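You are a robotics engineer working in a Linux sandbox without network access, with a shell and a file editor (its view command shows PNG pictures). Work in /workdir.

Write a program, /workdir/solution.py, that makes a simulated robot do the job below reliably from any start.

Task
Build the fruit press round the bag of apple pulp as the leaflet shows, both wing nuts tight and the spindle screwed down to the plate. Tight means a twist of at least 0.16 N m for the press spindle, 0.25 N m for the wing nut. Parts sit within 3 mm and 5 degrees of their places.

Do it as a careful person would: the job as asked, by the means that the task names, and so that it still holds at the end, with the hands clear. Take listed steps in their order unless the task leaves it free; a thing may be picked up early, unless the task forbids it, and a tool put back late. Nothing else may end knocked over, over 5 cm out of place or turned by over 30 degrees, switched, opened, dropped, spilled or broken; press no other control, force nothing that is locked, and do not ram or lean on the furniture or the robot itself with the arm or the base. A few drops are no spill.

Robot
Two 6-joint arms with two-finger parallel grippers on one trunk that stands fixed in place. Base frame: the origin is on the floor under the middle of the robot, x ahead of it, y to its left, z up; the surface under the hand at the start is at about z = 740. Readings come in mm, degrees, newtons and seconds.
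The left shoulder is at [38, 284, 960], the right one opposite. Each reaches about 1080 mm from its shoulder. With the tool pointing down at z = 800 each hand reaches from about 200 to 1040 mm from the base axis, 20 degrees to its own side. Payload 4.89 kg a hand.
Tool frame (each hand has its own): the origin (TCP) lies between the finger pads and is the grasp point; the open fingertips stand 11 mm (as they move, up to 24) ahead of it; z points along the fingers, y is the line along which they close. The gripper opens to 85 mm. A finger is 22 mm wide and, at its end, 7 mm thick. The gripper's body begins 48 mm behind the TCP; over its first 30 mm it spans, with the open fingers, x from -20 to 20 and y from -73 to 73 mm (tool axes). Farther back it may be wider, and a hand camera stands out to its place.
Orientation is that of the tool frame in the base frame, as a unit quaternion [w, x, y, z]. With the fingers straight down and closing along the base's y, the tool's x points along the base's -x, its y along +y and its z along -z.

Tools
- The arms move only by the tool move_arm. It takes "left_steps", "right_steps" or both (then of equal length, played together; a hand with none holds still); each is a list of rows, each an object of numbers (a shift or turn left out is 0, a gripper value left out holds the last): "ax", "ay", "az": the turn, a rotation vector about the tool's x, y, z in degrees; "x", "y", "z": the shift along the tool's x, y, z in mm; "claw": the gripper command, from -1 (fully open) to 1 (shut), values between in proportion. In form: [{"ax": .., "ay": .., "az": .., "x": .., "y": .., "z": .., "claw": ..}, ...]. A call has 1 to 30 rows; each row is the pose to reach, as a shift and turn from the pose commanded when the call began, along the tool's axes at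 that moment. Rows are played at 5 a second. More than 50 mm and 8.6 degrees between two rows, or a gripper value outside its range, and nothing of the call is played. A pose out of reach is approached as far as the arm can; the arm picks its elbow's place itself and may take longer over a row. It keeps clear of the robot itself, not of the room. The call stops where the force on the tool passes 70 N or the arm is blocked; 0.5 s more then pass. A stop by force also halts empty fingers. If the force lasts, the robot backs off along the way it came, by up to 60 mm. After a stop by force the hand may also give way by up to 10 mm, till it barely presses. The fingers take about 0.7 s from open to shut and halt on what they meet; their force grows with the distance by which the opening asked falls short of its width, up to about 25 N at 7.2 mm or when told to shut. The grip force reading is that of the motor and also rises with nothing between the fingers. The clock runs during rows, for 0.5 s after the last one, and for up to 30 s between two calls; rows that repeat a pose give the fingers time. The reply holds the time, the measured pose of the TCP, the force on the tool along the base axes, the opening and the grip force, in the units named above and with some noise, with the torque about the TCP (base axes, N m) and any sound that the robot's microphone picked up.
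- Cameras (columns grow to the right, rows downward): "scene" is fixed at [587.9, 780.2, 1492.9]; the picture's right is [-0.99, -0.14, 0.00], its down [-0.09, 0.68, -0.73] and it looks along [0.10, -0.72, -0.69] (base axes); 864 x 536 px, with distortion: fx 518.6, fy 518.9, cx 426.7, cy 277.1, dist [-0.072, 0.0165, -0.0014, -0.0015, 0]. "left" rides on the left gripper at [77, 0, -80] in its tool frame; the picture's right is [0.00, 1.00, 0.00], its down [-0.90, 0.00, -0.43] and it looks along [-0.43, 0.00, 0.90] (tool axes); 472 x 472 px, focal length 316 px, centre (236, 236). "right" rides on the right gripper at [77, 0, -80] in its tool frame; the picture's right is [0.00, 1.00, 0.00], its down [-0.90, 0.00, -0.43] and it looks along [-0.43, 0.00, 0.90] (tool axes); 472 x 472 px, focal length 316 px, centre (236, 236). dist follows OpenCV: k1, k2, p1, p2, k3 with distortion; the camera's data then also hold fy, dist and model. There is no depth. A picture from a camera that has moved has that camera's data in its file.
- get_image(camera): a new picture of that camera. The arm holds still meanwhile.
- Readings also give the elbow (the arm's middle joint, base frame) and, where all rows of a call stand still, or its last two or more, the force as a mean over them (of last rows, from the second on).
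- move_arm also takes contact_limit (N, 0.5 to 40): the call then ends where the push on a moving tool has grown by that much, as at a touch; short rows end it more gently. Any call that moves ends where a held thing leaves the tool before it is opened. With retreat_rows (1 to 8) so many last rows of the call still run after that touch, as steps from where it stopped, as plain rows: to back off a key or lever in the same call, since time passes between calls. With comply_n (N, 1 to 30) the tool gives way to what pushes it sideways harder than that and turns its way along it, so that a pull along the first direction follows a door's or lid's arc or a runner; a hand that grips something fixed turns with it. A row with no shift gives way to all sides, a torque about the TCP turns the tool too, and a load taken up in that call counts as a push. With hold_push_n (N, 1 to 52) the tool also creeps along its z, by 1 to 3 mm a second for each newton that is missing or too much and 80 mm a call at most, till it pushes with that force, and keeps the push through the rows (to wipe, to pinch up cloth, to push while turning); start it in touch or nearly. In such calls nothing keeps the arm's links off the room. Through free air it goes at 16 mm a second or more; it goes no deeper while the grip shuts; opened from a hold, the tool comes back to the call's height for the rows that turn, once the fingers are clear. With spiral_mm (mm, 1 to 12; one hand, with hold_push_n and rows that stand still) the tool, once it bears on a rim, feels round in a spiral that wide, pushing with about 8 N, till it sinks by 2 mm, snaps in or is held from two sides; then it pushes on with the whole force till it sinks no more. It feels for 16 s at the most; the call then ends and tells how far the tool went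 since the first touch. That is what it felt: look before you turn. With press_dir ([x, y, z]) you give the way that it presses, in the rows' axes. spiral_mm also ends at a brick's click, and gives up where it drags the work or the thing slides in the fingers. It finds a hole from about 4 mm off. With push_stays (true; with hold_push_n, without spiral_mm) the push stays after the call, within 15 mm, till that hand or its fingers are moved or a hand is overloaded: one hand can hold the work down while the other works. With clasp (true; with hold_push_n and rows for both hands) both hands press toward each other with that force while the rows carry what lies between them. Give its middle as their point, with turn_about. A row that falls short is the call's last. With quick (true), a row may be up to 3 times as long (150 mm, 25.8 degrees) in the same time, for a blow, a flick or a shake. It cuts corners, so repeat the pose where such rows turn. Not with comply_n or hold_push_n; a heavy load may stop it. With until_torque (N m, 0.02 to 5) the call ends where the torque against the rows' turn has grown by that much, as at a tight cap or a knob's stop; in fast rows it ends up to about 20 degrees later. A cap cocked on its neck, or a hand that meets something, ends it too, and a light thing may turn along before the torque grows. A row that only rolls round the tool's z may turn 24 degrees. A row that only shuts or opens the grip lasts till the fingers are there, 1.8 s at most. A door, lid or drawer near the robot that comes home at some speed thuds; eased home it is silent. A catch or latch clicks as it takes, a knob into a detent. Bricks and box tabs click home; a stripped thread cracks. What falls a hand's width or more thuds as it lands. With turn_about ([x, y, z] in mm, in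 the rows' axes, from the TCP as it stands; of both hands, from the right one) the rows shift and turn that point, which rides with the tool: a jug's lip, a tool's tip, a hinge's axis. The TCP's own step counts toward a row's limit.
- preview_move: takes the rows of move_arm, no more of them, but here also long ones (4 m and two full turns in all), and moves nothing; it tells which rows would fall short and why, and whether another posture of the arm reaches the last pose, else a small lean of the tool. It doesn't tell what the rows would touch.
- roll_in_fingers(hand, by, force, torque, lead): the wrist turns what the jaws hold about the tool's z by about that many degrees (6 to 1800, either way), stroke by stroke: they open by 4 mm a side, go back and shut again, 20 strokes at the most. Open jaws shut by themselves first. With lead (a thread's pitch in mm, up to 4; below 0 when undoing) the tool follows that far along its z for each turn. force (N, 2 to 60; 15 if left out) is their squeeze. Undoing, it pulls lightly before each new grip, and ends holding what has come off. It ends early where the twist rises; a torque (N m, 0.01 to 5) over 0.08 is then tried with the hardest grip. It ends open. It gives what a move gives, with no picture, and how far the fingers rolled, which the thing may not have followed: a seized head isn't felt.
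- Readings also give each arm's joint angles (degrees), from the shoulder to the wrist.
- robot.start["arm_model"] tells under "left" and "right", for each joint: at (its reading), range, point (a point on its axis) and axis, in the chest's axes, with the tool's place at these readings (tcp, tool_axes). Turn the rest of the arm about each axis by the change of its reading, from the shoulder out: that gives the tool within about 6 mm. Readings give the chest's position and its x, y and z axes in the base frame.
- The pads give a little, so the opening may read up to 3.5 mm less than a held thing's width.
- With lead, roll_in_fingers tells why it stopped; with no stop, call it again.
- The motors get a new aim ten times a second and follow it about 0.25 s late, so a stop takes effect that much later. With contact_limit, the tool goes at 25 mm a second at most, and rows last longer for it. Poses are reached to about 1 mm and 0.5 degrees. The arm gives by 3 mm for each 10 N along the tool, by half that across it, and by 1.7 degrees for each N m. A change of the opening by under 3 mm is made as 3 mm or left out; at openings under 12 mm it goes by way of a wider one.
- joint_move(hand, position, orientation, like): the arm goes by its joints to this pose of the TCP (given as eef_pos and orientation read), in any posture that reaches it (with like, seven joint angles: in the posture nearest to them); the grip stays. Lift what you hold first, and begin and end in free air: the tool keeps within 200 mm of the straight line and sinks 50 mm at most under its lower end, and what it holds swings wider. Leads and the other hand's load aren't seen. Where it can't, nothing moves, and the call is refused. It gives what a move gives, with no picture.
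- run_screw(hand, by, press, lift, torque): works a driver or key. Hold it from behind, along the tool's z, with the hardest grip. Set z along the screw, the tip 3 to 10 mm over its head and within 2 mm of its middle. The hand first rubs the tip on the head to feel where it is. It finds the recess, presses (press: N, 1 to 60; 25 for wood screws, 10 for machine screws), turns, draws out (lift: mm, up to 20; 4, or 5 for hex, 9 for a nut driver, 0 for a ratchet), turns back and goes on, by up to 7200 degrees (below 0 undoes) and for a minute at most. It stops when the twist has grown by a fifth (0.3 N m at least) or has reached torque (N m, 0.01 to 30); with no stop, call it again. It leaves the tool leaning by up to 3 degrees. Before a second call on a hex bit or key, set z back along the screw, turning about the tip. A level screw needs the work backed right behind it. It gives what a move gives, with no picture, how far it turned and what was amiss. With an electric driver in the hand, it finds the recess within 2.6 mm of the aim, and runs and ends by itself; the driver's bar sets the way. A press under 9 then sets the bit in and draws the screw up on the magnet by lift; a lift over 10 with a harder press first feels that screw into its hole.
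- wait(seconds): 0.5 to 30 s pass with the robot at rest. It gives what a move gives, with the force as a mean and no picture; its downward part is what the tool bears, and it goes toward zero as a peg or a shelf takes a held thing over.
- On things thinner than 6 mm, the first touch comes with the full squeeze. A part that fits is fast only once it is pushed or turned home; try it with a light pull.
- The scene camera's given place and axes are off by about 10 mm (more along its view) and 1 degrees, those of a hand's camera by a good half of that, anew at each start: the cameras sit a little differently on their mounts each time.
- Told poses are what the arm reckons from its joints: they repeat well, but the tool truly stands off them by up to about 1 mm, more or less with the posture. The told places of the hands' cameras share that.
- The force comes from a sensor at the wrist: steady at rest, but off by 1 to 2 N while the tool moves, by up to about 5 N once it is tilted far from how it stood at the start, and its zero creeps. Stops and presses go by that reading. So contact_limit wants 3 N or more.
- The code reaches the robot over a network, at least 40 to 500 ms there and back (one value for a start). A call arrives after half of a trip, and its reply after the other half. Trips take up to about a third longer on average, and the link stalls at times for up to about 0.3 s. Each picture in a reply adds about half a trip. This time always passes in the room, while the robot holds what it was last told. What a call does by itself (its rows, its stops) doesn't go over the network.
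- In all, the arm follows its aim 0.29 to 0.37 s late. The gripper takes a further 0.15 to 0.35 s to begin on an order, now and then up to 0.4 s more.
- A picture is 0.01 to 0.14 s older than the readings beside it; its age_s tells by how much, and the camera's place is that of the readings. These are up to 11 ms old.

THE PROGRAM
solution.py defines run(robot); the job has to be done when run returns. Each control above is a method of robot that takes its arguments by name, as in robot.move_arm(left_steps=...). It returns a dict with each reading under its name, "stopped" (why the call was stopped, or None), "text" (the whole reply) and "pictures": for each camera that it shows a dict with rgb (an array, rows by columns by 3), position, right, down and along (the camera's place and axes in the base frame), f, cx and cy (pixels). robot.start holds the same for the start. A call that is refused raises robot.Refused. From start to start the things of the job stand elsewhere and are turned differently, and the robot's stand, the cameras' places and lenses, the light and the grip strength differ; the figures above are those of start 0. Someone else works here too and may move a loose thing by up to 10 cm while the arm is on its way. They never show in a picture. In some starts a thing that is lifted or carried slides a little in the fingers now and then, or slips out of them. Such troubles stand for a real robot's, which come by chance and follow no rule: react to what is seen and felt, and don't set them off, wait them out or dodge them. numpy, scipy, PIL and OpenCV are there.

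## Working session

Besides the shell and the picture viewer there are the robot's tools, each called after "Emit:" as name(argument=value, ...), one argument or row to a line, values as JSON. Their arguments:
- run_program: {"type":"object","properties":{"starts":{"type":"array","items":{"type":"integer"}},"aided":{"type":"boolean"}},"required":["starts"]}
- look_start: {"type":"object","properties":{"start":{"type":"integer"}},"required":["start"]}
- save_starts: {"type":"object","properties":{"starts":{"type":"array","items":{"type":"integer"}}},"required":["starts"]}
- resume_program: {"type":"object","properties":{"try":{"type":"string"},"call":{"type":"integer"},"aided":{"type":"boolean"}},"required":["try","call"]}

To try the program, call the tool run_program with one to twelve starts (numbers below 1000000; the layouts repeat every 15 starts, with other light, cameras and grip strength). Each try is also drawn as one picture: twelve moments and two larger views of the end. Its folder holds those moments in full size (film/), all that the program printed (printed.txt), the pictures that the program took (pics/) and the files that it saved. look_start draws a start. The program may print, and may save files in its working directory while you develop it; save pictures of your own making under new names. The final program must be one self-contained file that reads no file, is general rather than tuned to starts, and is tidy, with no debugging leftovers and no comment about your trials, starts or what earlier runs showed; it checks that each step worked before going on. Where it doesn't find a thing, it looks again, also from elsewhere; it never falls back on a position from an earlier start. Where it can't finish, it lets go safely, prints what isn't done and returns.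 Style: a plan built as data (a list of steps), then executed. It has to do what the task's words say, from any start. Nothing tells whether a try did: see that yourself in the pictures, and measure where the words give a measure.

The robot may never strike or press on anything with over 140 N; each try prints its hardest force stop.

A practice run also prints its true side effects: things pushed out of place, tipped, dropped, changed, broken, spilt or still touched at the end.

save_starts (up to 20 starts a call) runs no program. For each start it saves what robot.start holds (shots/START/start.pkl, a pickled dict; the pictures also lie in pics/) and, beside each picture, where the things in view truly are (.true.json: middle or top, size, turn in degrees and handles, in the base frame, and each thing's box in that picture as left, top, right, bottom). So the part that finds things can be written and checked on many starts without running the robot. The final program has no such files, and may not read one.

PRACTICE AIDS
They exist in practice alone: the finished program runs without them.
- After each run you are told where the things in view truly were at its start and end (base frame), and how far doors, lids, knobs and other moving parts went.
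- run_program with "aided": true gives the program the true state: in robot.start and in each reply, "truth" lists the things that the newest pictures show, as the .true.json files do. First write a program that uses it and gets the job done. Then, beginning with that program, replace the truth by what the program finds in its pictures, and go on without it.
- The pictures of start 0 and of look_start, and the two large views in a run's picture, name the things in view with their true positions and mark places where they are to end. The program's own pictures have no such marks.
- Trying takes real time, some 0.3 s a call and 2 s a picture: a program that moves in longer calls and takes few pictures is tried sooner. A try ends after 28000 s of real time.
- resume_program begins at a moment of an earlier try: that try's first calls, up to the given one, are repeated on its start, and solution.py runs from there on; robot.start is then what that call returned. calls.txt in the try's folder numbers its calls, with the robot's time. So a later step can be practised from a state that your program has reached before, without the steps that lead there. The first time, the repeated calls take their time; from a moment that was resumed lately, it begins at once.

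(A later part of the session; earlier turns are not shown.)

```bash
cd /workdir; grep -h "MOVE FAILED" runs/023_start*/log.txt | sed 's/  */ /g; s/, /,/g' | cut -c1-200 | awk 'NR%3==1' | head -12; grep -B3 -m1 "MOVE FAILED" runs/023_start16/log.txt | cut -c1-200
```

```text
 487 MOVE FAILED True 0.41 4.46 None [781.5,3.5,906.1] [781.7,3.7,906.4] [-0.2,-0.1,0.2] 10.0
 894 MOVE FAILED True 0.98 39.37 None [775.7,10.7,985.2] [775.4,11.4,984.6] [0.2,-0.9,0.8] 10.0
 489 MOVE FAILED True 0.81 6.26 None [858.1,140.6,981.6] [858.4,140.0,981.2] [0.2,0.0,-0.1] 9.9
 634 MOVE FAILED True 0.61 6.86 None [858.3,141.2,902.9] [858.3,141.4,902.3] [-0.2,0.1,0.8] 9.9
 623 MOVE FAILED True 0.67 5.25 None [770.1,7.8,983.3] [769.6,8.0,983.7] [0.0,0.4,0.9] 10.0
 774 MOVE FAILED True 1.05 9.09 None [758.8,-45.0,928.6] [758.0,-45.3,929.2] [-0.4,0.1,-2.4] 21.6
 799 MOVE FAILED True 0.88 5.95 None [784.6,305.3,928.7] [783.9,305.7,928.8] [-0.9,-0.4,0.3] 24.5
 663 MOVE FAILED True 0.39 6.23 None [863.6,229.1,982.1] [863.8,229.2,981.8] [-0.2,0.3,-0.1] 10.1
 818 MOVE FAILED True 0.71 6.82 None [863.5,231.0,902.4] [863.4,230.5,901.9] [0.1,0.3,-0.5] 10.1
 1615 MOVE FAILED True 0.66 10.93 None [825.1,171.1,919.7] [825.4,171.5,920.1] [0.0,-1.9,1.3] 24.5
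   475    #62 press pan share 0.51 d [0.7, 0.3, 0.3] a [0.0, 0.0, -0.0] ERR [1.6, -0.4, 0.4] y1 tilt 0.0/0
   484    #63 hand stave share 0.60 d [0.4, -0.0, -0.0] a [-0.0, 0.0, -0.2] ERR [0.6, -0.7, -1.1] y-1 tilt 0.2/180
   484    #63 press pan share 0.54 d [-0.5, -0.4, 0.4] a [0.0, 0.0, 0.3] ERR [1.2, -0.8, 0.8] y1 tilt 0.0/0
   487    MOVE FAILED True 0.41 4.46 None [781.5, 3.5, 906.1] [781.7, 3.7, 906.4] [-0.2, -0.1, 0.2] 10.0
```

```bash
cd /workdir; wc dev/p*.py; ls runs | tail -30
```

```text
  154   850  5816 dev/p1_base.py
  199  1245  9660 dev/p2_edges.py
  109   778  5752 dev/p3_parts.py
  245  1515 12583 dev/p4_see.py
  444  2989 22557 dev/p5_plan.py
  140   699  6370 dev/p6_arm.py
  499  2676 24244 dev/p7_job.py
 1790 10752 86982 total
019_start2
019_start3
019_start4
019_start5
019_start6
019_start7
020_start10
020_start11
020_start12
020_start13
020_start14
020_start8
020_start9
021_start0
021_start1
021_start14
021_start9
022_start0
023_start16
023_start17
023_start18
023_start19
023_start20
023_start21
023_start22
023_start23
023_start24
023_start25
023_start26
023_start27
```

```bash
cd /workdir; cat dev/p1_base.py dev/p6_arm.py
```

```text
"""Builds the fruit press: pan, bag, eight staves, hoop, plate, beam, two wing nuts, spindle.

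Units are mm, degrees, N and N m; poses are 4 x 4 matrices in the robot's base frame.
"""
import functools
import itertools
from dataclasses import dataclass, field

import cv2
import numpy as np
from scipy import ndimage
from scipy.spatial import ConvexHull
from scipy.spatial.transform import Rotation

TABLE = 740.0
HANDS = ("left", "right")
X, Y, Z = np.eye(3)


class Trouble(Exception):
    """A step did not go as planned."""


# ---------------------------------------------------------------- geometry

def turn(vector):
    """The pose that turns by a rotation vector in degrees."""
    pose = np.eye(4)
    angle = float(np.linalg.norm(vector))
    if angle > 1e-9:
        pose[:3, :3] = cv2.Rodrigues(np.radians(np.asarray(vector, float)))[0]
    return pose


def shift(x=0.0, y=0.0, z=0.0):
    pose = np.eye(4)
    pose[:3, 3] = x, y, z
    return pose


def stand(x, y, z, yaw=0.0):
    """An upright pose."""
    return shift(x, y, z) @ turn(Z * yaw)


def inverse(pose):
    back = np.eye(4)
    back[:3, :3] = pose[:3, :3].T
    back[:3, 3] = -pose[:3, :3].T @ pose[:3, 3]
    return back


def carry(pose, points):
    return np.asarray(points, float) @ pose[:3, :3].T + pose[:3, 3]


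def rotvec(pose):
    return np.degrees(Rotation.from_matrix(pose[:3, :3]).as_rotvec())


def heading(degrees):
    angle = np.radians(degrees)
    return np.stack([np.cos(angle), np.sin(angle), 0 * angle], -1)


def yaw_of(pose):
    return float(np.degrees(np.arctan2(pose[1, 0], pose[0, 0])))


def lean_of(pose):
    return float(np.degrees(np.arccos(np.clip(pose[2, 2], -1, 1))))


def wrap(angle, period=360.0):
    return (angle + period / 2) % period - period / 2


def norm(vectors):
    return np.linalg.norm(vectors, axis=-1)


def unit(vectors):
    return vectors / np.maximum(norm(vectors), 1e-9)[..., None]


def gap(a, b):
    """Distance and angle between two poses."""
    cosine = (np.trace(a[:3, :3].T @ b[:3, :3]) - 1) / 2
    return float(norm(a[:3, 3] - b[:3, 3])), float(np.degrees(np.arccos(np.clip(cosine, -1, 1))))


def between(a, b, step, angle_step=7.0):
    """Poses on the straight way from a to b, without a."""
    distance, angle = gap(a, b)
    count = max(1, int(np.ceil(max(distance / step, angle / angle_step))))
    swing = rotvec(inverse(a) @ b)
    return [shift(*(b[:3, 3] - a[:3, 3]) * k / count) @ a @ turn(swing * k / count) for k in range(1, count + 1)]


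def pointing(yaw=0.0, tilt=0.0, roll=0.0):
    """The tool pointing down, its camera behind the heading `yaw`; `tilt` swings the fingers ahead."""
    return turn(Z * yaw) @ turn(-Y * tilt) @ turn(X * roll) @ np.diag([-1.0, 1.0, -1.0, 1.0])


# ---------------------------------------------------------------- kinematics

ARM_FOOT = np.array([60.0, 420.0, 960.0])
UPPER_ARM, FOREARM, WRIST_SIDE, WRIST_AHEAD, TOOL_LENGTH = 425.0, 392.0, 134.0, 100.0, 242.0
MAX_STRETCH = 809.0
MAX_ROLL = 168.0
MIRROR = {"left": np.eye(4), "right": np.diag([1.0, -1.0, 1.0, 1.0])}


def solve_arm(hand, pose):
    """Joint angles for a tool pose, and the stretch from shoulder to wrist that it takes."""
    pose = MIRROR[hand] @ pose @ MIRROR[hand]
    (xx, _, zx, px), (xy, _, zy, py), (xz, _, zz, pz) = pose[:3].tolist()
    wx, wy, wz = px - TOOL_LENGTH * zx - ARM_FOOT[0], py - TOOL_LENGTH * zy - ARM_FOOT[1], pz - TOOL_LENGTH * zz - ARM_FOOT[2]
    swing = np.arctan2(wy, wx) + np.arcsin(min(1.0, WRIST_SIDE / np.hypot(wx, wy)))
    c, s = np.cos(swing), np.sin(swing)
    z_out, z_side, x_out, x_side = zx * c + zy * s, zy * c - zx * s, xx * c + xy * s, xy * c - xx * s
    pitch = np.arctan2(-z_out, -zz)
    a_out, a_up = np.cos(pitch), -np.sin(pitch)
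    out, up = wx * c + wy * s - WRIST_AHEAD * a_out, wz - WRIST_AHEAD * a_up
    stretch = np.hypot(out, up)
    elbow = np.arccos(max(-1.0, min(1.0, (stretch ** 2 - UPPER_ARM ** 2 - FOREARM ** 2) / (2 * UPPER_ARM * FOREARM))))
    shoulder = np.arctan2(out, up) - np.arctan2(FOREARM * np.sin(elbow), UPPER_ARM + FOREARM * np.cos(elbow))
    across = -a_up * z_side * x_out + (a_up * z_out - a_out * zz) * x_side + a_out * z_side * xz
    roll = np.arctan2(-across, -(x_out * a_out + xz * a_up))
    return np.degrees([-swing, shoulder, elbow, shoulder + elbow - pitch, np.arccos(max(-1.0, min(1.0, -z_side))), roll]), stretch


def joints_for(hand, pose, spare=0.0):
    """Joint angles for a tool pose, or None where it is out of reach or has less than `spare` mm or degrees left."""
    joints, stretch = solve_arm(hand, pose)
    fine = 260 < stretch <= MAX_STRETCH - spare and abs(joints[5]) <= MAX_ROLL - spare and abs(joints[4] - 90) < 65 - spare and joints[3] < 260 - spare
    return joints if fine else None


def arm_shape(hand, joints):
    """The tool pose for these joint angles, and the arm's corners from the shoulder to the wrist."""
    swing, shoulder, elbow, wrist, side, roll = np.radians(joints)
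    out, left = np.array([np.cos(swing), -np.sin(swing), 0]), np.array([np.sin(swing), np.cos(swing), 0])
    bend = ARM_FOOT + UPPER_ARM * (np.sin(shoulder) * out + np.cos(shoulder) * Z) - 7 * left
    first = bend + FOREARM * (np.sin(shoulder + elbow) * out + np.cos(shoulder + elbow) * Z)
    second = first - (WRIST_SIDE - 7) * left
    pitch = shoulder + elbow - wrist
    ahead, down = np.cos(pitch) * out - np.sin(pitch) * Z, -np.sin(pitch) * out - np.cos(pitch) * Z
    third = second + WRIST_AHEAD * ahead
    z = np.sin(side) * down - np.cos(side) * left
    x = -np.cos(roll) * ahead - np.sin(roll) * (np.sin(side) * left + np.cos(side) * down)
    pose = np.eye(4)
    pose[:3] = np.stack([x, np.cross(z, x), z, third + TOOL_LENGTH * z], 1)
    return MIRROR[hand] @ pose @ MIRROR[hand], carry(MIRROR[hand], [bend, first, second, third])


# ---------------------------------------------------------------- the arms

class Arm:
    """One arm with its gripper and camera, commanded by poses in the base frame."""

    def __init__(self, robot, hand):
        self.robot, self.hand = robot, hand
        self.mount = self.tint = None
        self.part = self.held = self.grasp = self.origin = None
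        self.read(robot.start)
        self.aim = self.pose

    def read(self, reply):
        w, *xyz = reply[f"{self.hand}_orientation"]
        self.pose = shift(*reply[f"{self.hand}_eef_pos"])
        self.pose[:3, :3] = Rotation.from_quat([*xyz, w]).as_matrix()
        self.force = np.array(reply.get(f"{self.hand}_mean force", reply[f"{self.hand}_force"]), float)
        self.twist = reply[f"{self.hand}_wrist_torque"][2]
        self.opening = reply[f"{self.hand}_opening"]
        self.stopped = reply.get("stopped")
        DEV.reply(self, reply)  #dev

    def send(self, rows, end, **options):
        """Play rows that end at this pose; tells whether they ran to their end."""
        self.read(self.robot.move_arm(**{f"{self.hand}_steps": rows}, **options))
        self.aim = self.pose if self.stopped or "hold_push_n" in options else end
        if self.part:
            self.part.pose = self.pose @ self.held
            if self.opening < self.grasp.width - 5.5:
                kind, self.part = self.part.kind, None
                raise Trouble(f"the {kind} has left the fingers")
        return not self.stopped

    def play(self, poses, opening=None, **options):
        while poses:
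            count = sum(1 for _ in itertools.takewhile(lambda pose: gap(self.aim, pose)[1] < 170, poses[:30]))
            changes = [inverse(self.aim) @ pose for pose in poses[:count]]
            rows = [dict(zip(("x", "y", "z", "ax", "ay", "az"), np.r_[change[:3, 3], rotvec(change)].round(3).tolist())) for change in changes]
            if opening is not None:
                rows[0]["claw"] = claw(opening)
            if not self.send(rows, poses[count - 1], **options):
                return False
            poses = poses[count:]
        return True

    def line(self, goal, step=15, **options):
        return self.play(between(self.aim, goal, step, 5) + [goal], **options)

    def move(self, poses, opening=None):
        """Go through free air."""
        distance, angle = gap(self.aim, self.pose)
        if distance > 1.5 or angle > 1:
            self.aim = self.pose
        arrived = self.play(between(self.aim, poses[0], 25) + poses[1:] + poses[-1:], opening)
        distance, angle = gap(self.pose, poses[-1])
        if not arrived or distance > 8 or angle > 4:
            DEV.log("   MOVE FAILED", arrived, distance, angle, self.stopped, self.pose[:3, 3], poses[-1][:3, 3], self.force, self.opening)  #dev
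            raise Trouble(f"the {self.hand} arm did not get where it was sent")

    def place(self, goal):
        """Go the short way through free air to a pose, and correct what the joints say is left."""
        self.move(between(self.aim, goal, 12, 4))
        for _ in range(2):
            distance, angle = gap(self.pose, goal)
            if distance > 1.1 or angle > 0.6:
                self.aim = self.pose
                self.play([goal, goal])

    def grip(self, opening):
        self.send([{"claw": claw(opening)}], self.aim)

    def roll(self, angle, sink=0.0, step=20.0, **options):
        """Turn about the fingers' axis, clockwise as seen from the wrist, and follow along it."""
        if abs(self.rolled + angle) > MAX_ROLL:
            raise Trouble(f"the {self.hand} wrist cannot roll so far")
        shares = np.linspace(0, 1, int(np.clip(np.ceil(abs(angle) / step), 1, 30)) + 1)[1:].tolist()
        rows = [{"az": angle * share, "z": sink * share} for share in shares]
        return self.send(rows, self.aim @ shift(z=sink) @ turn(Z * angle), **options)

    def rest(self):
        self.read(self.robot.wait(seconds=0.5))

    def steady_twist(self, count=4):
        """The twist about the vertical, as a mean of several readings."""
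        readings = []
        for _ in range(count):
            self.rest()
            readings.append(self.twist)
        return float(np.mean(readings))

    @property
    def rolled(self):
        """How far the wrist stands clockwise of its middle."""
        return float(solve_arm(self.hand, self.aim)[0][5] * ROLL_SENSE[self.hand])

    def points(self, opening=None):
        opening = self.opening if opening is None else opening
        return tool_points(opening, self.part.kind, self.held) if self.part else tool_points(opening)

    def snap(self):
        shot = self.robot.get_image(camera=self.hand)["pictures"][self.hand]
        shot = DEV.snap(self)  #dev:replace
        return shot

    def develop(self, shot):
        """A picture with the camera's true pose, the fingers masked out."""
        told = shift(*shot["position"])
        told[:3, :3] = Rotation.from_matrix(np.stack([shot["right"], shot["down"], shot["along"]], 1)).as_matrix()
        picture = Picture(shot["rgb"], told @ inverse(CAMERA_MOUNT) @ self.mount, shot["f"], (shot["cx"], shot["cy"]), self.tint)
        mask_gripper(picture, self.mount, self.opening)
        return picture

    def picture(self):
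        return self.develop(self.snap())


def claw(opening):
    return float(np.clip(1 - 2 * opening / 85, -1, 1))


def mirrored(hand, pose):
    return MIRROR[hand] @ pose @ MIRROR[hand]


def parking(hand):
    return mirrored(hand, shift(520, 560, 1080) @ pointing())


def survey_poses(hand, number):
    """Tool poses from which one hand sees its half of the table; each round has others."""
    poses = []
    aside, spin, height = [(0, 0, 1060), (-100, -50, 1045), (-50, -110, 1050)][number]
    for radius, yaw, tilt, sides in ((0, 0, 5, (690, 470, 250, 30)), (790, 75, 0, (60, 260, 480, 700)), (885, 150, 12, (700, 480, 260, 60))):
        for y in np.clip(np.add(sides, aside), 0, None):
            x = ARM_FOOT[0] + np.sqrt(radius ** 2 - (y - ARM_FOOT[1]) ** 2) if radius else 660 + aside / 2
            swing = np.degrees(np.arctan2(y - ARM_FOOT[1], x - ARM_FOOT[0])) if radius else 0
            poses.append(mirrored(hand, shift(x, y, height) @ turn(Z * swing) @ turn(-Y * tilt) @ pointing(yaw + spin)))
    return [pose for pose in poses if joints_for(hand, pose) is not None]
```

```bash
cd /workdir; cat dev/p5_plan.py
```

```text
# ---------------------------------------------------------------- grasps

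@dataclass(eq=False)
class Grasp:
    pose: np.ndarray    # the TCP in the part's frame
    width: float        # of the part between the pads
    opening: float      # of the fingers as they come and go
    cost: float
    fits: bool          # exact enough to put the part into its seat
    spin: float = 0     # by which the closing fingers turn the standing part


def grasp_family(bases, lowest, depth, width, opening, tilts, cost=0.0, fits=90, spins=(0,)):
    """Grasps down the z axis of each base that close along its y, the fingertips reaching down to `lowest`.

    They tilt about a point `depth` behind the tips; those tilted by no more than `fits` may seat the part.
    """
    grasps = []
    for base, yaw, tilt, spin in itertools.product(bases, (0, 180), sorted({sign * tilt for tilt in tilts for sign in (1, -1)}), spins):
        pivot = lowest + depth * np.cos(np.radians(tilt)) + 8 * np.sin(np.radians(abs(tilt)))
        pose = base @ shift(z=pivot) @ pointing(yaw, tilt) @ shift(z=depth - finger_tip(width))
        grasps.append(Grasp(pose, width, opening, cost + abs(abs(tilt) - tilts[0]) / 25, abs(tilt) <= fits, spin))
    return grasps


def spins(step, span=360):
    return [turn(Z * angle) for angle in range(0, span, step)]


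@dataclass
class Handling:
    grasps: list
    twins: list         # turns that leave the part fit for its seat
    over: float = 0     # height over the seat where it is clear of the press
    entry: float = 0    # height over the seat just before it begins to enter
    home: float = 0     # a part that stops no higher than this over its seat has gone in
    guides: tuple = ()  # what shows best where the seat is
    lift: float = 10    # how far it has to rise to come free of where it rests


UPRIGHT, END_FOR_END = np.eye(4), shift(z=92) @ turn(X * 180)
STAVE_FACES = [spin @ shift(z=height) @ turn(X * 90) @ turn(Z * 90) for height in (46, 70, 22) for spin in spins(180)]
HANDLING = {
    "pan": Handling(grasp_family([socket_pose(UPRIGHT, k) for k in range(8)], 3.5, 6, 16, 24, (0, 15)), [UPRIGHT], lift=0),
    "bag": Handling(grasp_family([UPRIGHT], 33, 15, 57, 76, (0, 12, 24, 36)), spins(180), 42, 26, 22, ("pan",), 20),
    "stave": Handling(grasp_family([UPRIGHT, END_FOR_END], 70.5, 8, 10, 24, (0, 15, 30, 45), fits=30)
                      + grasp_family([UPRIGHT, END_FOR_END], 70.5, 8, 10, 38, (15, 30), 1.3, 30, (-25, 25))
                      + grasp_family(STAVE_FACES, -3, 5, 30, 44, (45, 30, 38, 52, 60, 68), 1, fits=0),
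                      spins(180) + [END_FOR_END @ spin for spin in spins(180)], 100, 21, 7, ("pan",)),
    "hoop": Handling(grasp_family([spin @ shift(y=53.5) for spin in spins(20)], 4.4, 6, 20, 40, (0, 12, 24, 36)), spins(15), 34, 19, 6, ("pan", "stave")),
    "plate": Handling(grasp_family(spins(20, 180), 22.4, 10, 30, 44, (0, 12, 24, 36)), spins(15), 46, 34, 14, ("pan", "hoop")),
    "beam": Handling(grasp_family([UPRIGHT], 4.3, 8, 36, 52, (0, 12, 24, 36)), spins(180), 40, 29, 6),
    "nut": Handling(grasp_family([UPRIGHT], 3.2, 5, 16.5, 36, (0, 12, 24, 36, 48), fits=0)
                    + grasp_family([turn(Z * 20), turn(Z * -20)], 3.2, 5, 16.5, 36, (12, 24, 36, 48), 1, fits=-1)
                    + grasp_family([turn(Z * 90)], 8, 6, 39, 54, (0, 12, 24, 36, 48), 0.5, fits=-1), spins(15), 16, 6, 9, ("pan", "beam")),
    "spindle": Handling(grasp_family([UPRIGHT], 78.3, 10, 20, 40, (0, 12, 24))
                        + grasp_family([turn(Z * angle) for angle in range(60, 121, 10)], 41.5, 16, 12, 28, (60, 66), 1.5), spins(10), 18, 7, 10, ("beam",), 45),
}
SET_DOWN = 20.0


@dataclass
class Thread:
    pitch: float
    travel: float       # from where it catches to where it is tight
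    twist: float        # what to tighten it to
    opening: float      # of the fingers as they go back for a new stroke
    rise: float         # of the hand meanwhile


THREADS = {"nut": Thread(1.25, 7.5, 0.42, 52, 0), "spindle": Thread(5, 25.5, 0.34, 85, 13)}
ROLL_SENSE = {"left": -1, "right": 1}


@dataclass(eq=False)
class Seat:
    """A part's place in the pan's frame."""
    name: str
    kind: str
    pose: np.ndarray


SEATS = ([Seat("the bag in the pan", "bag", shift(z=PAN_FLOOR))]
         + [Seat(f"stave {k + 1} in its socket", "stave", socket_pose(UPRIGHT, k)) for k in range(8)]
         + [Seat("the hoop on the staves", "hoop", shift(z=129)), Seat("the plate on the bag", "plate", shift(z=116)),
            Seat("the beam on the posts", "beam", shift(z=165))]
         + [Seat(f"wing nut {k + 1} on its post", "nut", shift(side * POST, 0, STUD_TOP - 1)) for k, side in enumerate((-1, 1))]
         + [Seat("the spindle in the beam", "spindle", shift(z=185))])


# ---------------------------------------------------------------- room and routes

@functools.lru_cache(maxsize=None)
def gripper_points(opening):
    return np.vstack([solid.skin(5) for solid in finger_solids(opening)] + [solid.skin(8) for solid in HAND_SOLIDS])


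def tool_points(opening, kind=None, held=None):
    """Points on the gripper, and on the part that it holds, in the tool frame."""
    points = gripper_points(round(opening))
    return points if kind is None else np.vstack([points, carry(held, skin_of(kind, 5))])


class Room:
    """The space over the table that is free."""

    def __init__(self, heights):
        self.heights = heights
        self.close = TABLE + 1.5 + cv2.dilate(heights, disc(2))
        self.ample = TABLE + 14 + cv2.dilate(heights, np.ones((27, 27)))
        coarse = cv2.dilate(heights, np.ones((5, 5)))[::5, ::5]
        self.tops = np.c_[CORNER + 5 * CELL * np.argwhere(coarse > 0), TABLE + coarse[coarse > 0]]

    def admits(self, hand, tool, points, ample=False):
        """Whether the tool with these points on it, and the wrist behind it, touch nothing."""
        points = carry(tool, points)
        if (points[:, 2] < (self.ample if ample else self.close)[cells_of(points)]).any():
            return False
        elbow, *wrist = arm_shape(hand, solve_arm(hand, tool)[0])[1]
        links = np.vstack([wrist, np.linspace(wrist[0], elbow, 5)[1:3]])
        offsets = links[:, None] - self.tops[self.tops[:, 2] > links[:, 2].min() - 80]
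        return bool(links[:, 2].min() > TABLE + 80 and (norm(np.maximum(offsets, [-np.inf, -np.inf, 0])) > (80 if ample else 68)).all())

    def covers(self, part):
        """Whether something lies over the part."""
        points = carry(part.pose, skin_of(part.kind, 5))
        return bool((TABLE + self.heights[cells_of(points)] > points[:, 2].max() + 3).any())


def foot_of(hand):
    return carry(MIRROR[hand], ARM_FOOT)


def at_ease(hand, *poses):
    """Whether the arm reaches these poses with something to spare."""
    return all(joints_for(hand, pose, spare=5) is not None for pose in poses)


def climb(hand, pose, points, floor):
    """Poses up from here till the points clear the floor, drawn in toward the shoulder where the arm is too short."""
    rise = max(floor - carry(pose, points)[:, 2].min(), 0)
    inward, count = unit((foot_of(hand) - pose[:3, 3]) * [1, 1, 0]), int(np.ceil(rise / 24))
    poses = [pose]
    for _ in range(count):
        pose = shift(z=rise / count) @ pose
        while solve_arm(hand, pose)[1] > MAX_STRETCH - 1.5:
            pose = shift(*inward * 1.5) @ pose
        poses.append(pose)
    return poses


def climb_is_free(room, hand, poses, points):
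    return all(room.admits(hand, pose, points) for pose in poses if norm(pose[:2, 3] - poses[0][:2, 3]) > 1)


def sweep(hand, start, goal, step):
    """Poses on the way by the joints from one pose to another, without the first."""
    first, last = solve_arm(hand, start)[0], solve_arm(hand, goal)[0]
    distance, angle = gap(start, goal)
    count = int(max(distance / 6, angle, abs(last - first).max())) + 2
    fine = [start] + [arm_shape(hand, joints)[0] for joints in np.linspace(first, last, count)[1:-1]] + [goal]
    poses = [start]
    for pose, following in zip(fine[1:], fine[2:]):
        distance, angle = gap(poses[-1], following)
        if distance > step or angle > 8:
            poses.append(pose)
    return poses[1:] + [goal]


def route(room, hand, start, goal, points, step):
    """A free way between two tool poses: up, across and down."""
    for floor in TABLE + np.array([120, 165, 210, 255, 305]):
        up, down = climb(hand, start, points, floor), climb(hand, goal, points, floor)
        across = sweep(hand, up[-1], down[-1], step)
        if (climb_is_free(room, hand, up, points) and climb_is_free(room, hand, down, points)
                and all(joints_for(hand, pose) is not None and room.admits(hand, pose, points, True) for pose in across)):
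            return up[1:] + up[-1:] * (len(up) > 1) + across + down[::-1]
    raise Trouble("there is no free way for the arm")


# ---------------------------------------------------------------- planning what carries what

@dataclass
class Leg:
    """One hand takes a part and puts it somewhere: into a seat, or on the table if there is none."""
    part: Part
    hand: str
    grasp: Grasp
    goal: np.ndarray
    seat: Seat = None


@dataclass
class Scene:
    """What is known to be on the table."""
    pan: Part = None
    seated: dict = field(default_factory=dict)
    loose: list = field(default_factory=list)
    clutter: np.ndarray = field(default_factory=lambda: np.zeros(CELLS, np.float32))
    table: np.ndarray = None

    @property
    def press(self):
        return [self.pan, *self.seated.values()] if self.pan else []

    @property
    def parts(self):
        return self.press + self.loose

    def room(self, *without):
        return Room(np.maximum(self.clutter, height_map([part for part in self.parts if part not in without])))

    def move_press(self, pose):
        change = pose @ inverse(self.pan.pose)
        for part in self.press:
            part.pose = change @ part.pose


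def taken_at(part, grasp):
    """The pose that a part takes as the fingers close: they turn a standing stave their way, and lay flat one that lies askew."""
    pose = part.pose
    if part.kind != "stave" or abs(pose[2, 1]) < 0.8:
        return pose @ turn(Z * grasp.spin * (abs(pose[2, 2]) > 0.98))
    middle, along = carry(pose, 46 * Z) - 15 * abs(pose[2, 0]) * Z, pose[:3, 2]
    if abs(along[2]) < 0.05 and middle[2] < TABLE + 8:
        middle[2], along = TABLE + 5, unit(along * [1, 1, 0])
    across = unit(np.cross(Z, along)) * np.sign(pose[2, 1])
    level = shift(*middle)
    level[:3, :3] = np.stack([across, np.cross(along, across), along], 1)
    return level @ shift(z=-46)


def backed_off(tool, letting_go=False):
    """The pose from which the fingers slide in, or to which they slide out."""
    return tool @ shift(z=-70 if tool[2, 2] > -0.55 else -28 if letting_go and tool[2, 2] < -0.8 else -45)


def can_come_and_go(room, hand, tool, back, grasp):
    """Whether the open fingers can slide between these poses, and shut at the first."""
    return (room.admits(hand, tool, tool_points(grasp.width))
            and all(room.admits(hand, pose, tool_points(grasp.opening)) for pose in [tool] + between(tool, back, 16)))


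def drawn_out(room, part, tool):
    """Where the tool takes a part first: straight up, or back along its fingers from under something."""
    return backed_off(tool) if room.covers(part) else shift(z=HANDLING[part.kind].lift) @ tool


def can_take(room, hand, part, grasp):
    tool = taken_at(part, grasp) @ grasp.pose
    if tool[2, 2] > -0.35 or not at_ease(hand, tool, backed_off(tool)) or not can_come_and_go(room, hand, tool, backed_off(tool), grasp):
        return False
    free, points = drawn_out(room, part, tool), tool_points(grasp.width, part.kind, inverse(grasp.pose))
    return at_ease(hand, free) and climb_is_free(room, hand, climb(hand, free, points, TABLE + 120), points)


def reaches_goal(hand, goal, grasp, over):
    tool = goal @ grasp.pose
    return tool[2, 2] < -0.35 and at_ease(hand, shift(z=over) @ tool, tool, backed_off(tool, True))


def can_put(room, hand, kind, goal, grasp, over):
    tool = goal @ grasp.pose
    if not reaches_goal(hand, goal, grasp, over) or not can_come_and_go(room, hand, tool, backed_off(tool, True), grasp):
        return False
    points = tool_points(grasp.width, kind, inverse(grasp.pose))
    return climb_is_free(room, hand, climb(hand, shift(z=over) @ tool, points, TABLE + 210), points)


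def ways_to_take(room, part):
    grasps = sorted(HANDLING[part.kind].grasps, key=lambda grasp: grasp.cost)
    return [(hand, grasp) for grasp in grasps for hand in HANDS if can_take(room, hand, part, grasp)]


def way_to_seat(room, hand, grasp, seat, pan):
    """The best of the poses in which this grasp can put a part into the seat, or None."""
    handling = HANDLING[seat.kind]
    goals = [pan @ seat.pose @ twin for twin in handling.twins if grasp.fits]
    goals = [goal for goal in goals if reaches_goal(hand, goal, grasp, handling.over)]

    def awkwardness(goal):
        joints, stretch = solve_arm(hand, goal @ grasp.pose)
        wanted = -90 * ROLL_SENSE[hand] if seat.kind in THREADS and lean_of(grasp.pose) > 179 else 0
        return abs(joints[5] - wanted) + abs(joints[4] - 90) + 2 * max(stretch - 780, 0)

    return next((goal for goal in sorted(goals, key=awkwardness) if can_put(room, hand, seat.kind, goal, grasp, handling.over)), None)


def free_spots(scene, room, part, keep_out):
    """Upright poses for a part on bare table, the handiest first."""
    radius = norm(skin_of(part.kind, 5)[:, :2]).max()
    bare = np.uint8((room.heights == 0) & (scene.table > 0) & ~keep_out)
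    clearance = cv2.distanceTransform(np.pad(bare, 1), cv2.DIST_L2, 5)[1:-1, 1:-1] * CELL
    places = np.stack(np.meshgrid(np.arange(630, 930, 15.0), np.arange(-500, 620, 15.0)), -1).reshape(-1, 2)
    spare = clearance[cells_of(places)] - min(radius, 30)
    cost = norm(places - scene.pan.pose[:2, 3]) + 0.3 * norm(places - part.pose[:2, 3]) - 5 * np.minimum(spare, 65)
    for place in places[spare > 18][np.argsort(cost[spare > 18])][:400]:
        for yaw in range(0, 360, 30):
            pose = stand(*place, TABLE, yaw)
            if clearance[cells_of(carry(pose, skin_of(part.kind, 8)))].min() > 18:
                yield pose


def way_to_table(scene, room, part, takes, seat=None, keep_out=np.False_):
    """A leg that sets the part down where a hand can take it on to the seat, if one is given."""
    handling = HANDLING[part.kind]
    plain = [(hand, grasp) for grasp in handling.grasps for hand in HANDS if grasp.fits and grasp.cost < 0.5]
    onward = [(hand, grasp) for hand, grasp in plain if seat is None or way_to_seat(room, hand, grasp, seat, scene.pan.pose) is not None]
    ends = [UPRIGHT, END_FOR_END] if part.kind == "stave" else [UPRIGHT]
    for count in (6, 40):
        for spot in free_spots(scene, room, part, keep_out) if takes and onward else ():
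            if all(norm(foot_of(hand)[:2] - spot[:2, 3]) > 890 for hand in {hand for hand, _ in onward}):
                continue
            ways = ((hand, grasp, spot @ end) for hand, grasp in takes[:count] for end in ends if can_put(room, hand, part.kind, spot @ end, grasp, SET_DOWN))
            way = next(ways, None)
            if way and any(can_take(room, hand, Part(part.kind, spot), grasp) for hand, grasp in onward):
                return Leg(part, *way)
    return None


def next_leg(scene, seat):
    """The next leg on the cheapest way of a loose part into the seat."""
    options = []
    for part in (part for part in scene.loose if part.kind == seat.kind):
        room = scene.room(part)
        takes = ways_to_take(room, part)
        cost = 8 * room.covers(part) + norm(part.pose[:2, 3] - scene.pan.pose[:2, 3]) / 600
        direct = ((hand, grasp, way_to_seat(room, hand, grasp, seat, scene.pan.pose)) for hand, grasp in takes)
        way = next((way for way in direct if way[2] is not None), None)
        options.append((cost + (way[1].cost if way else 4), part, room, takes, way))
    for _, part, room, takes, way in sorted(options, key=lambda option: option[0]):
        leg = Leg(part, *way, seat) if way else None if part.kind == "spindle" else way_to_table(scene, room, part, takes, seat)
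        if leg:
            return leg
    raise Trouble(f"no {seat.kind} is to be had")


def pan_is_handy(scene, pan, seats, spindle_takes, spare):
    """Whether, with the pan at this pose, an upright hand gets over every seat and the spindle can be brought."""
    staves = [part.pose[:3, 3] for part in scene.loose if part.kind == "stave"] or [pan[:3, 3]]
    stave_hand = min(HANDS, key=lambda hand: norm(foot_of(hand) - np.mean(staves, 0)))
    for seat in seats:
        handling = HANDLING[seat.kind]
        over = shift(z=max(handling.over, 28)) @ pan @ seat.pose @ next(grasp.pose for grasp in handling.grasps if grasp.cost == 0)
        hands = {"stave": [stave_hand], "nut": HANDS, "spindle": HANDS}.get(seat.kind)
        if hands and all(solve_arm(hand, over)[1] > MAX_STRETCH - spare for hand in hands):
            return False
        if seat.kind == "spindle" and spindle_takes and not any(
                solve_arm(hand, shift(z=handling.over) @ goal @ grasp.pose)[1] < MAX_STRETCH - spare and reaches_goal(hand, goal, grasp, handling.over)
                for hand, grasp in spindle_takes for goal in [pan @ seat.pose @ twin for twin in handling.twins[::2]]):
            return False
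    return True


def swept_by_pan(start, goal):
    """The cells that the pan's feet may cross on a straight way, and those that its upper parts cross."""
    feet, whole = np.zeros((2, *CELLS), np.uint8)
    for pose in [start] + between(start, goal, 8, 4):
        row, column = cells_of(pose[:3, 3])
        cv2.circle(feet, (int(column), int(row)), int((PAN_RADIUS + 5) / CELL), 1, -1)
        whole[cells_of(carry(pose, skin_of("pan", 5)))] = 1
    return feet > 0, cv2.dilate(whole, disc(7)) > 0


def in_pans_way(scene, goal):
    """The loose parts that the pan would meet on its way to this pose."""
    feet, whole = swept_by_pan(scene.pan.pose, goal)
    skins = [(part, carry(part.pose, skin_of(part.kind, 5))) for part in scene.loose]
    return [part for part, points in skins if (feet[cells_of(points)] | whole[cells_of(points)] & (points[:, 2] > TABLE + 35)).any()]


def handy_place(scene):
    """The nearest pose of the pan that is handy and that it can be pulled to."""
    start, seats = scene.pan.pose, [seat for seat in SEATS if seat not in scene.seated]
    spindles = [part for part in scene.loose if part.kind == "spindle"]
    takes = ways_to_take(Room(scene.clutter), spindles[0]) if spindles else []
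    takes = [take for hand in HANDS for take in [take for take in takes if take[0] == hand][::-3][:6]]
    if pan_is_handy(scene, start, seats, takes, 7):
        return start
    moves = np.array(list(itertools.product(range(-240, 61, 10), range(-240, 241, 10), range(-60, 61, 10))))
    costs = norm(moves[:, :2]) + 1.3 * abs(moves[:, 2])
    inland = cv2.distanceTransform(scene.table, cv2.DIST_L2, 5) * CELL
    beside = ~swept_by_pan(start, start)[0]
    best, best_cost = None, np.inf
    for cost, (dx, dy, spin) in sorted(zip(costs, moves.tolist())):
        if cost >= best_cost:
            break
        goal = shift(dx, dy) @ start @ turn(Z * spin)
        if inland[cells_of(goal[:3, 3])] < PAN_RADIUS + 10 or not pan_is_handy(scene, goal, seats, takes, 18):
            continue
        feet, whole = swept_by_pan(start, goal)
        if (scene.clutter[feet & beside] > 0).any() or (scene.clutter[whole & beside] > 35).any():
            continue
        blockers = in_pans_way(scene, goal)
        if cost + 50 * len(blockers) < best_cost and all(part.kind != "spindle" for part in blockers):
            best, best_cost = goal, cost + 50 * len(blockers)
    if best is None:
        raise Trouble("there is no place within reach for the pan")
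    return best


def leg_out_of_the_way(scene, goal):
    """A leg that moves a part which the pan would meet, or which the press built at this pose would shut in; or None."""
    moving = goal is not scene.pan.pose
    blockers = in_pans_way(scene, goal) if moving else []
    for part in blockers + [part for part in scene.loose if part.kind != "spindle"]:
        last = max(k for k, seat in enumerate(SEATS) if seat.kind == part.kind)
        press = np.maximum(scene.clutter, height_map([Part("pan", goal)] + [Part(seat.kind, goal @ seat.pose) for seat in SEATS[:last]]))
        if part in blockers or not ways_to_take(Room(press), part):
            room = scene.room(part)
            later = Room(np.maximum(room.heights, press))
            leg = way_to_table(scene, later, part, ways_to_take(room, part), None, np.logical_or(*swept_by_pan(scene.pan.pose, goal)))
            if leg:
                return leg
    if blockers:
        raise Trouble(f"a {blockers[0].kind} cannot be got out of the pan's way")
    return None


def view_of_press(room, hand, pan):
    """A tool pose from which the camera sees both posts, side by side."""
    middle = carry(pan, 165 * Z)
    axis = np.cross(unit((middle - foot_of(hand)) * [1, 1, 0]), Z)
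    for tilt, distance in itertools.product(range(0, 41, 10), (110, 160)):
        poses = [shift(*middle) @ turn(axis * tilt) @ pointing(yaw_of(pan) + spin) @ shift(z=-distance) for spin in (90, -90)]
        poses = [pose for pose in poses if at_ease(hand, pose) and room.admits(hand, pose, tool_points(85), True)]
        if poses:
            return min(poses, key=lambda pose: abs(solve_arm(hand, pose)[0][5]))
    raise Trouble(f"the {hand} camera cannot get over the press")


def way_to_pull(scene, goal):
    """A hand and a grasp on a socket that can pull the pan to this pose."""
    start, room, others = scene.pan.pose, scene.room(), scene.room(scene.pan)
    ahead = unit(goal[:3, 3] - start[:3, 3])
    ways = sorted(itertools.product(HANDS, HANDLING["pan"].grasps), key=lambda way: way[1].cost - (start[:3, :3] @ way[1].pose[:3, 3]) @ ahead / 50)
    for hand, grasp in ways:
        tool, tools = start @ grasp.pose, [pose @ grasp.pose for pose in between(start, goal, 12, 6)]
        if (at_ease(hand, tool, backed_off(tool), *tools) and can_come_and_go(room, hand, tool, backed_off(tool), grasp)
                and all(others.admits(hand, pose, tool_points(grasp.opening)) for pose in tools)):
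            return hand, grasp
    raise Trouble("no hand can take hold of the pan")
```

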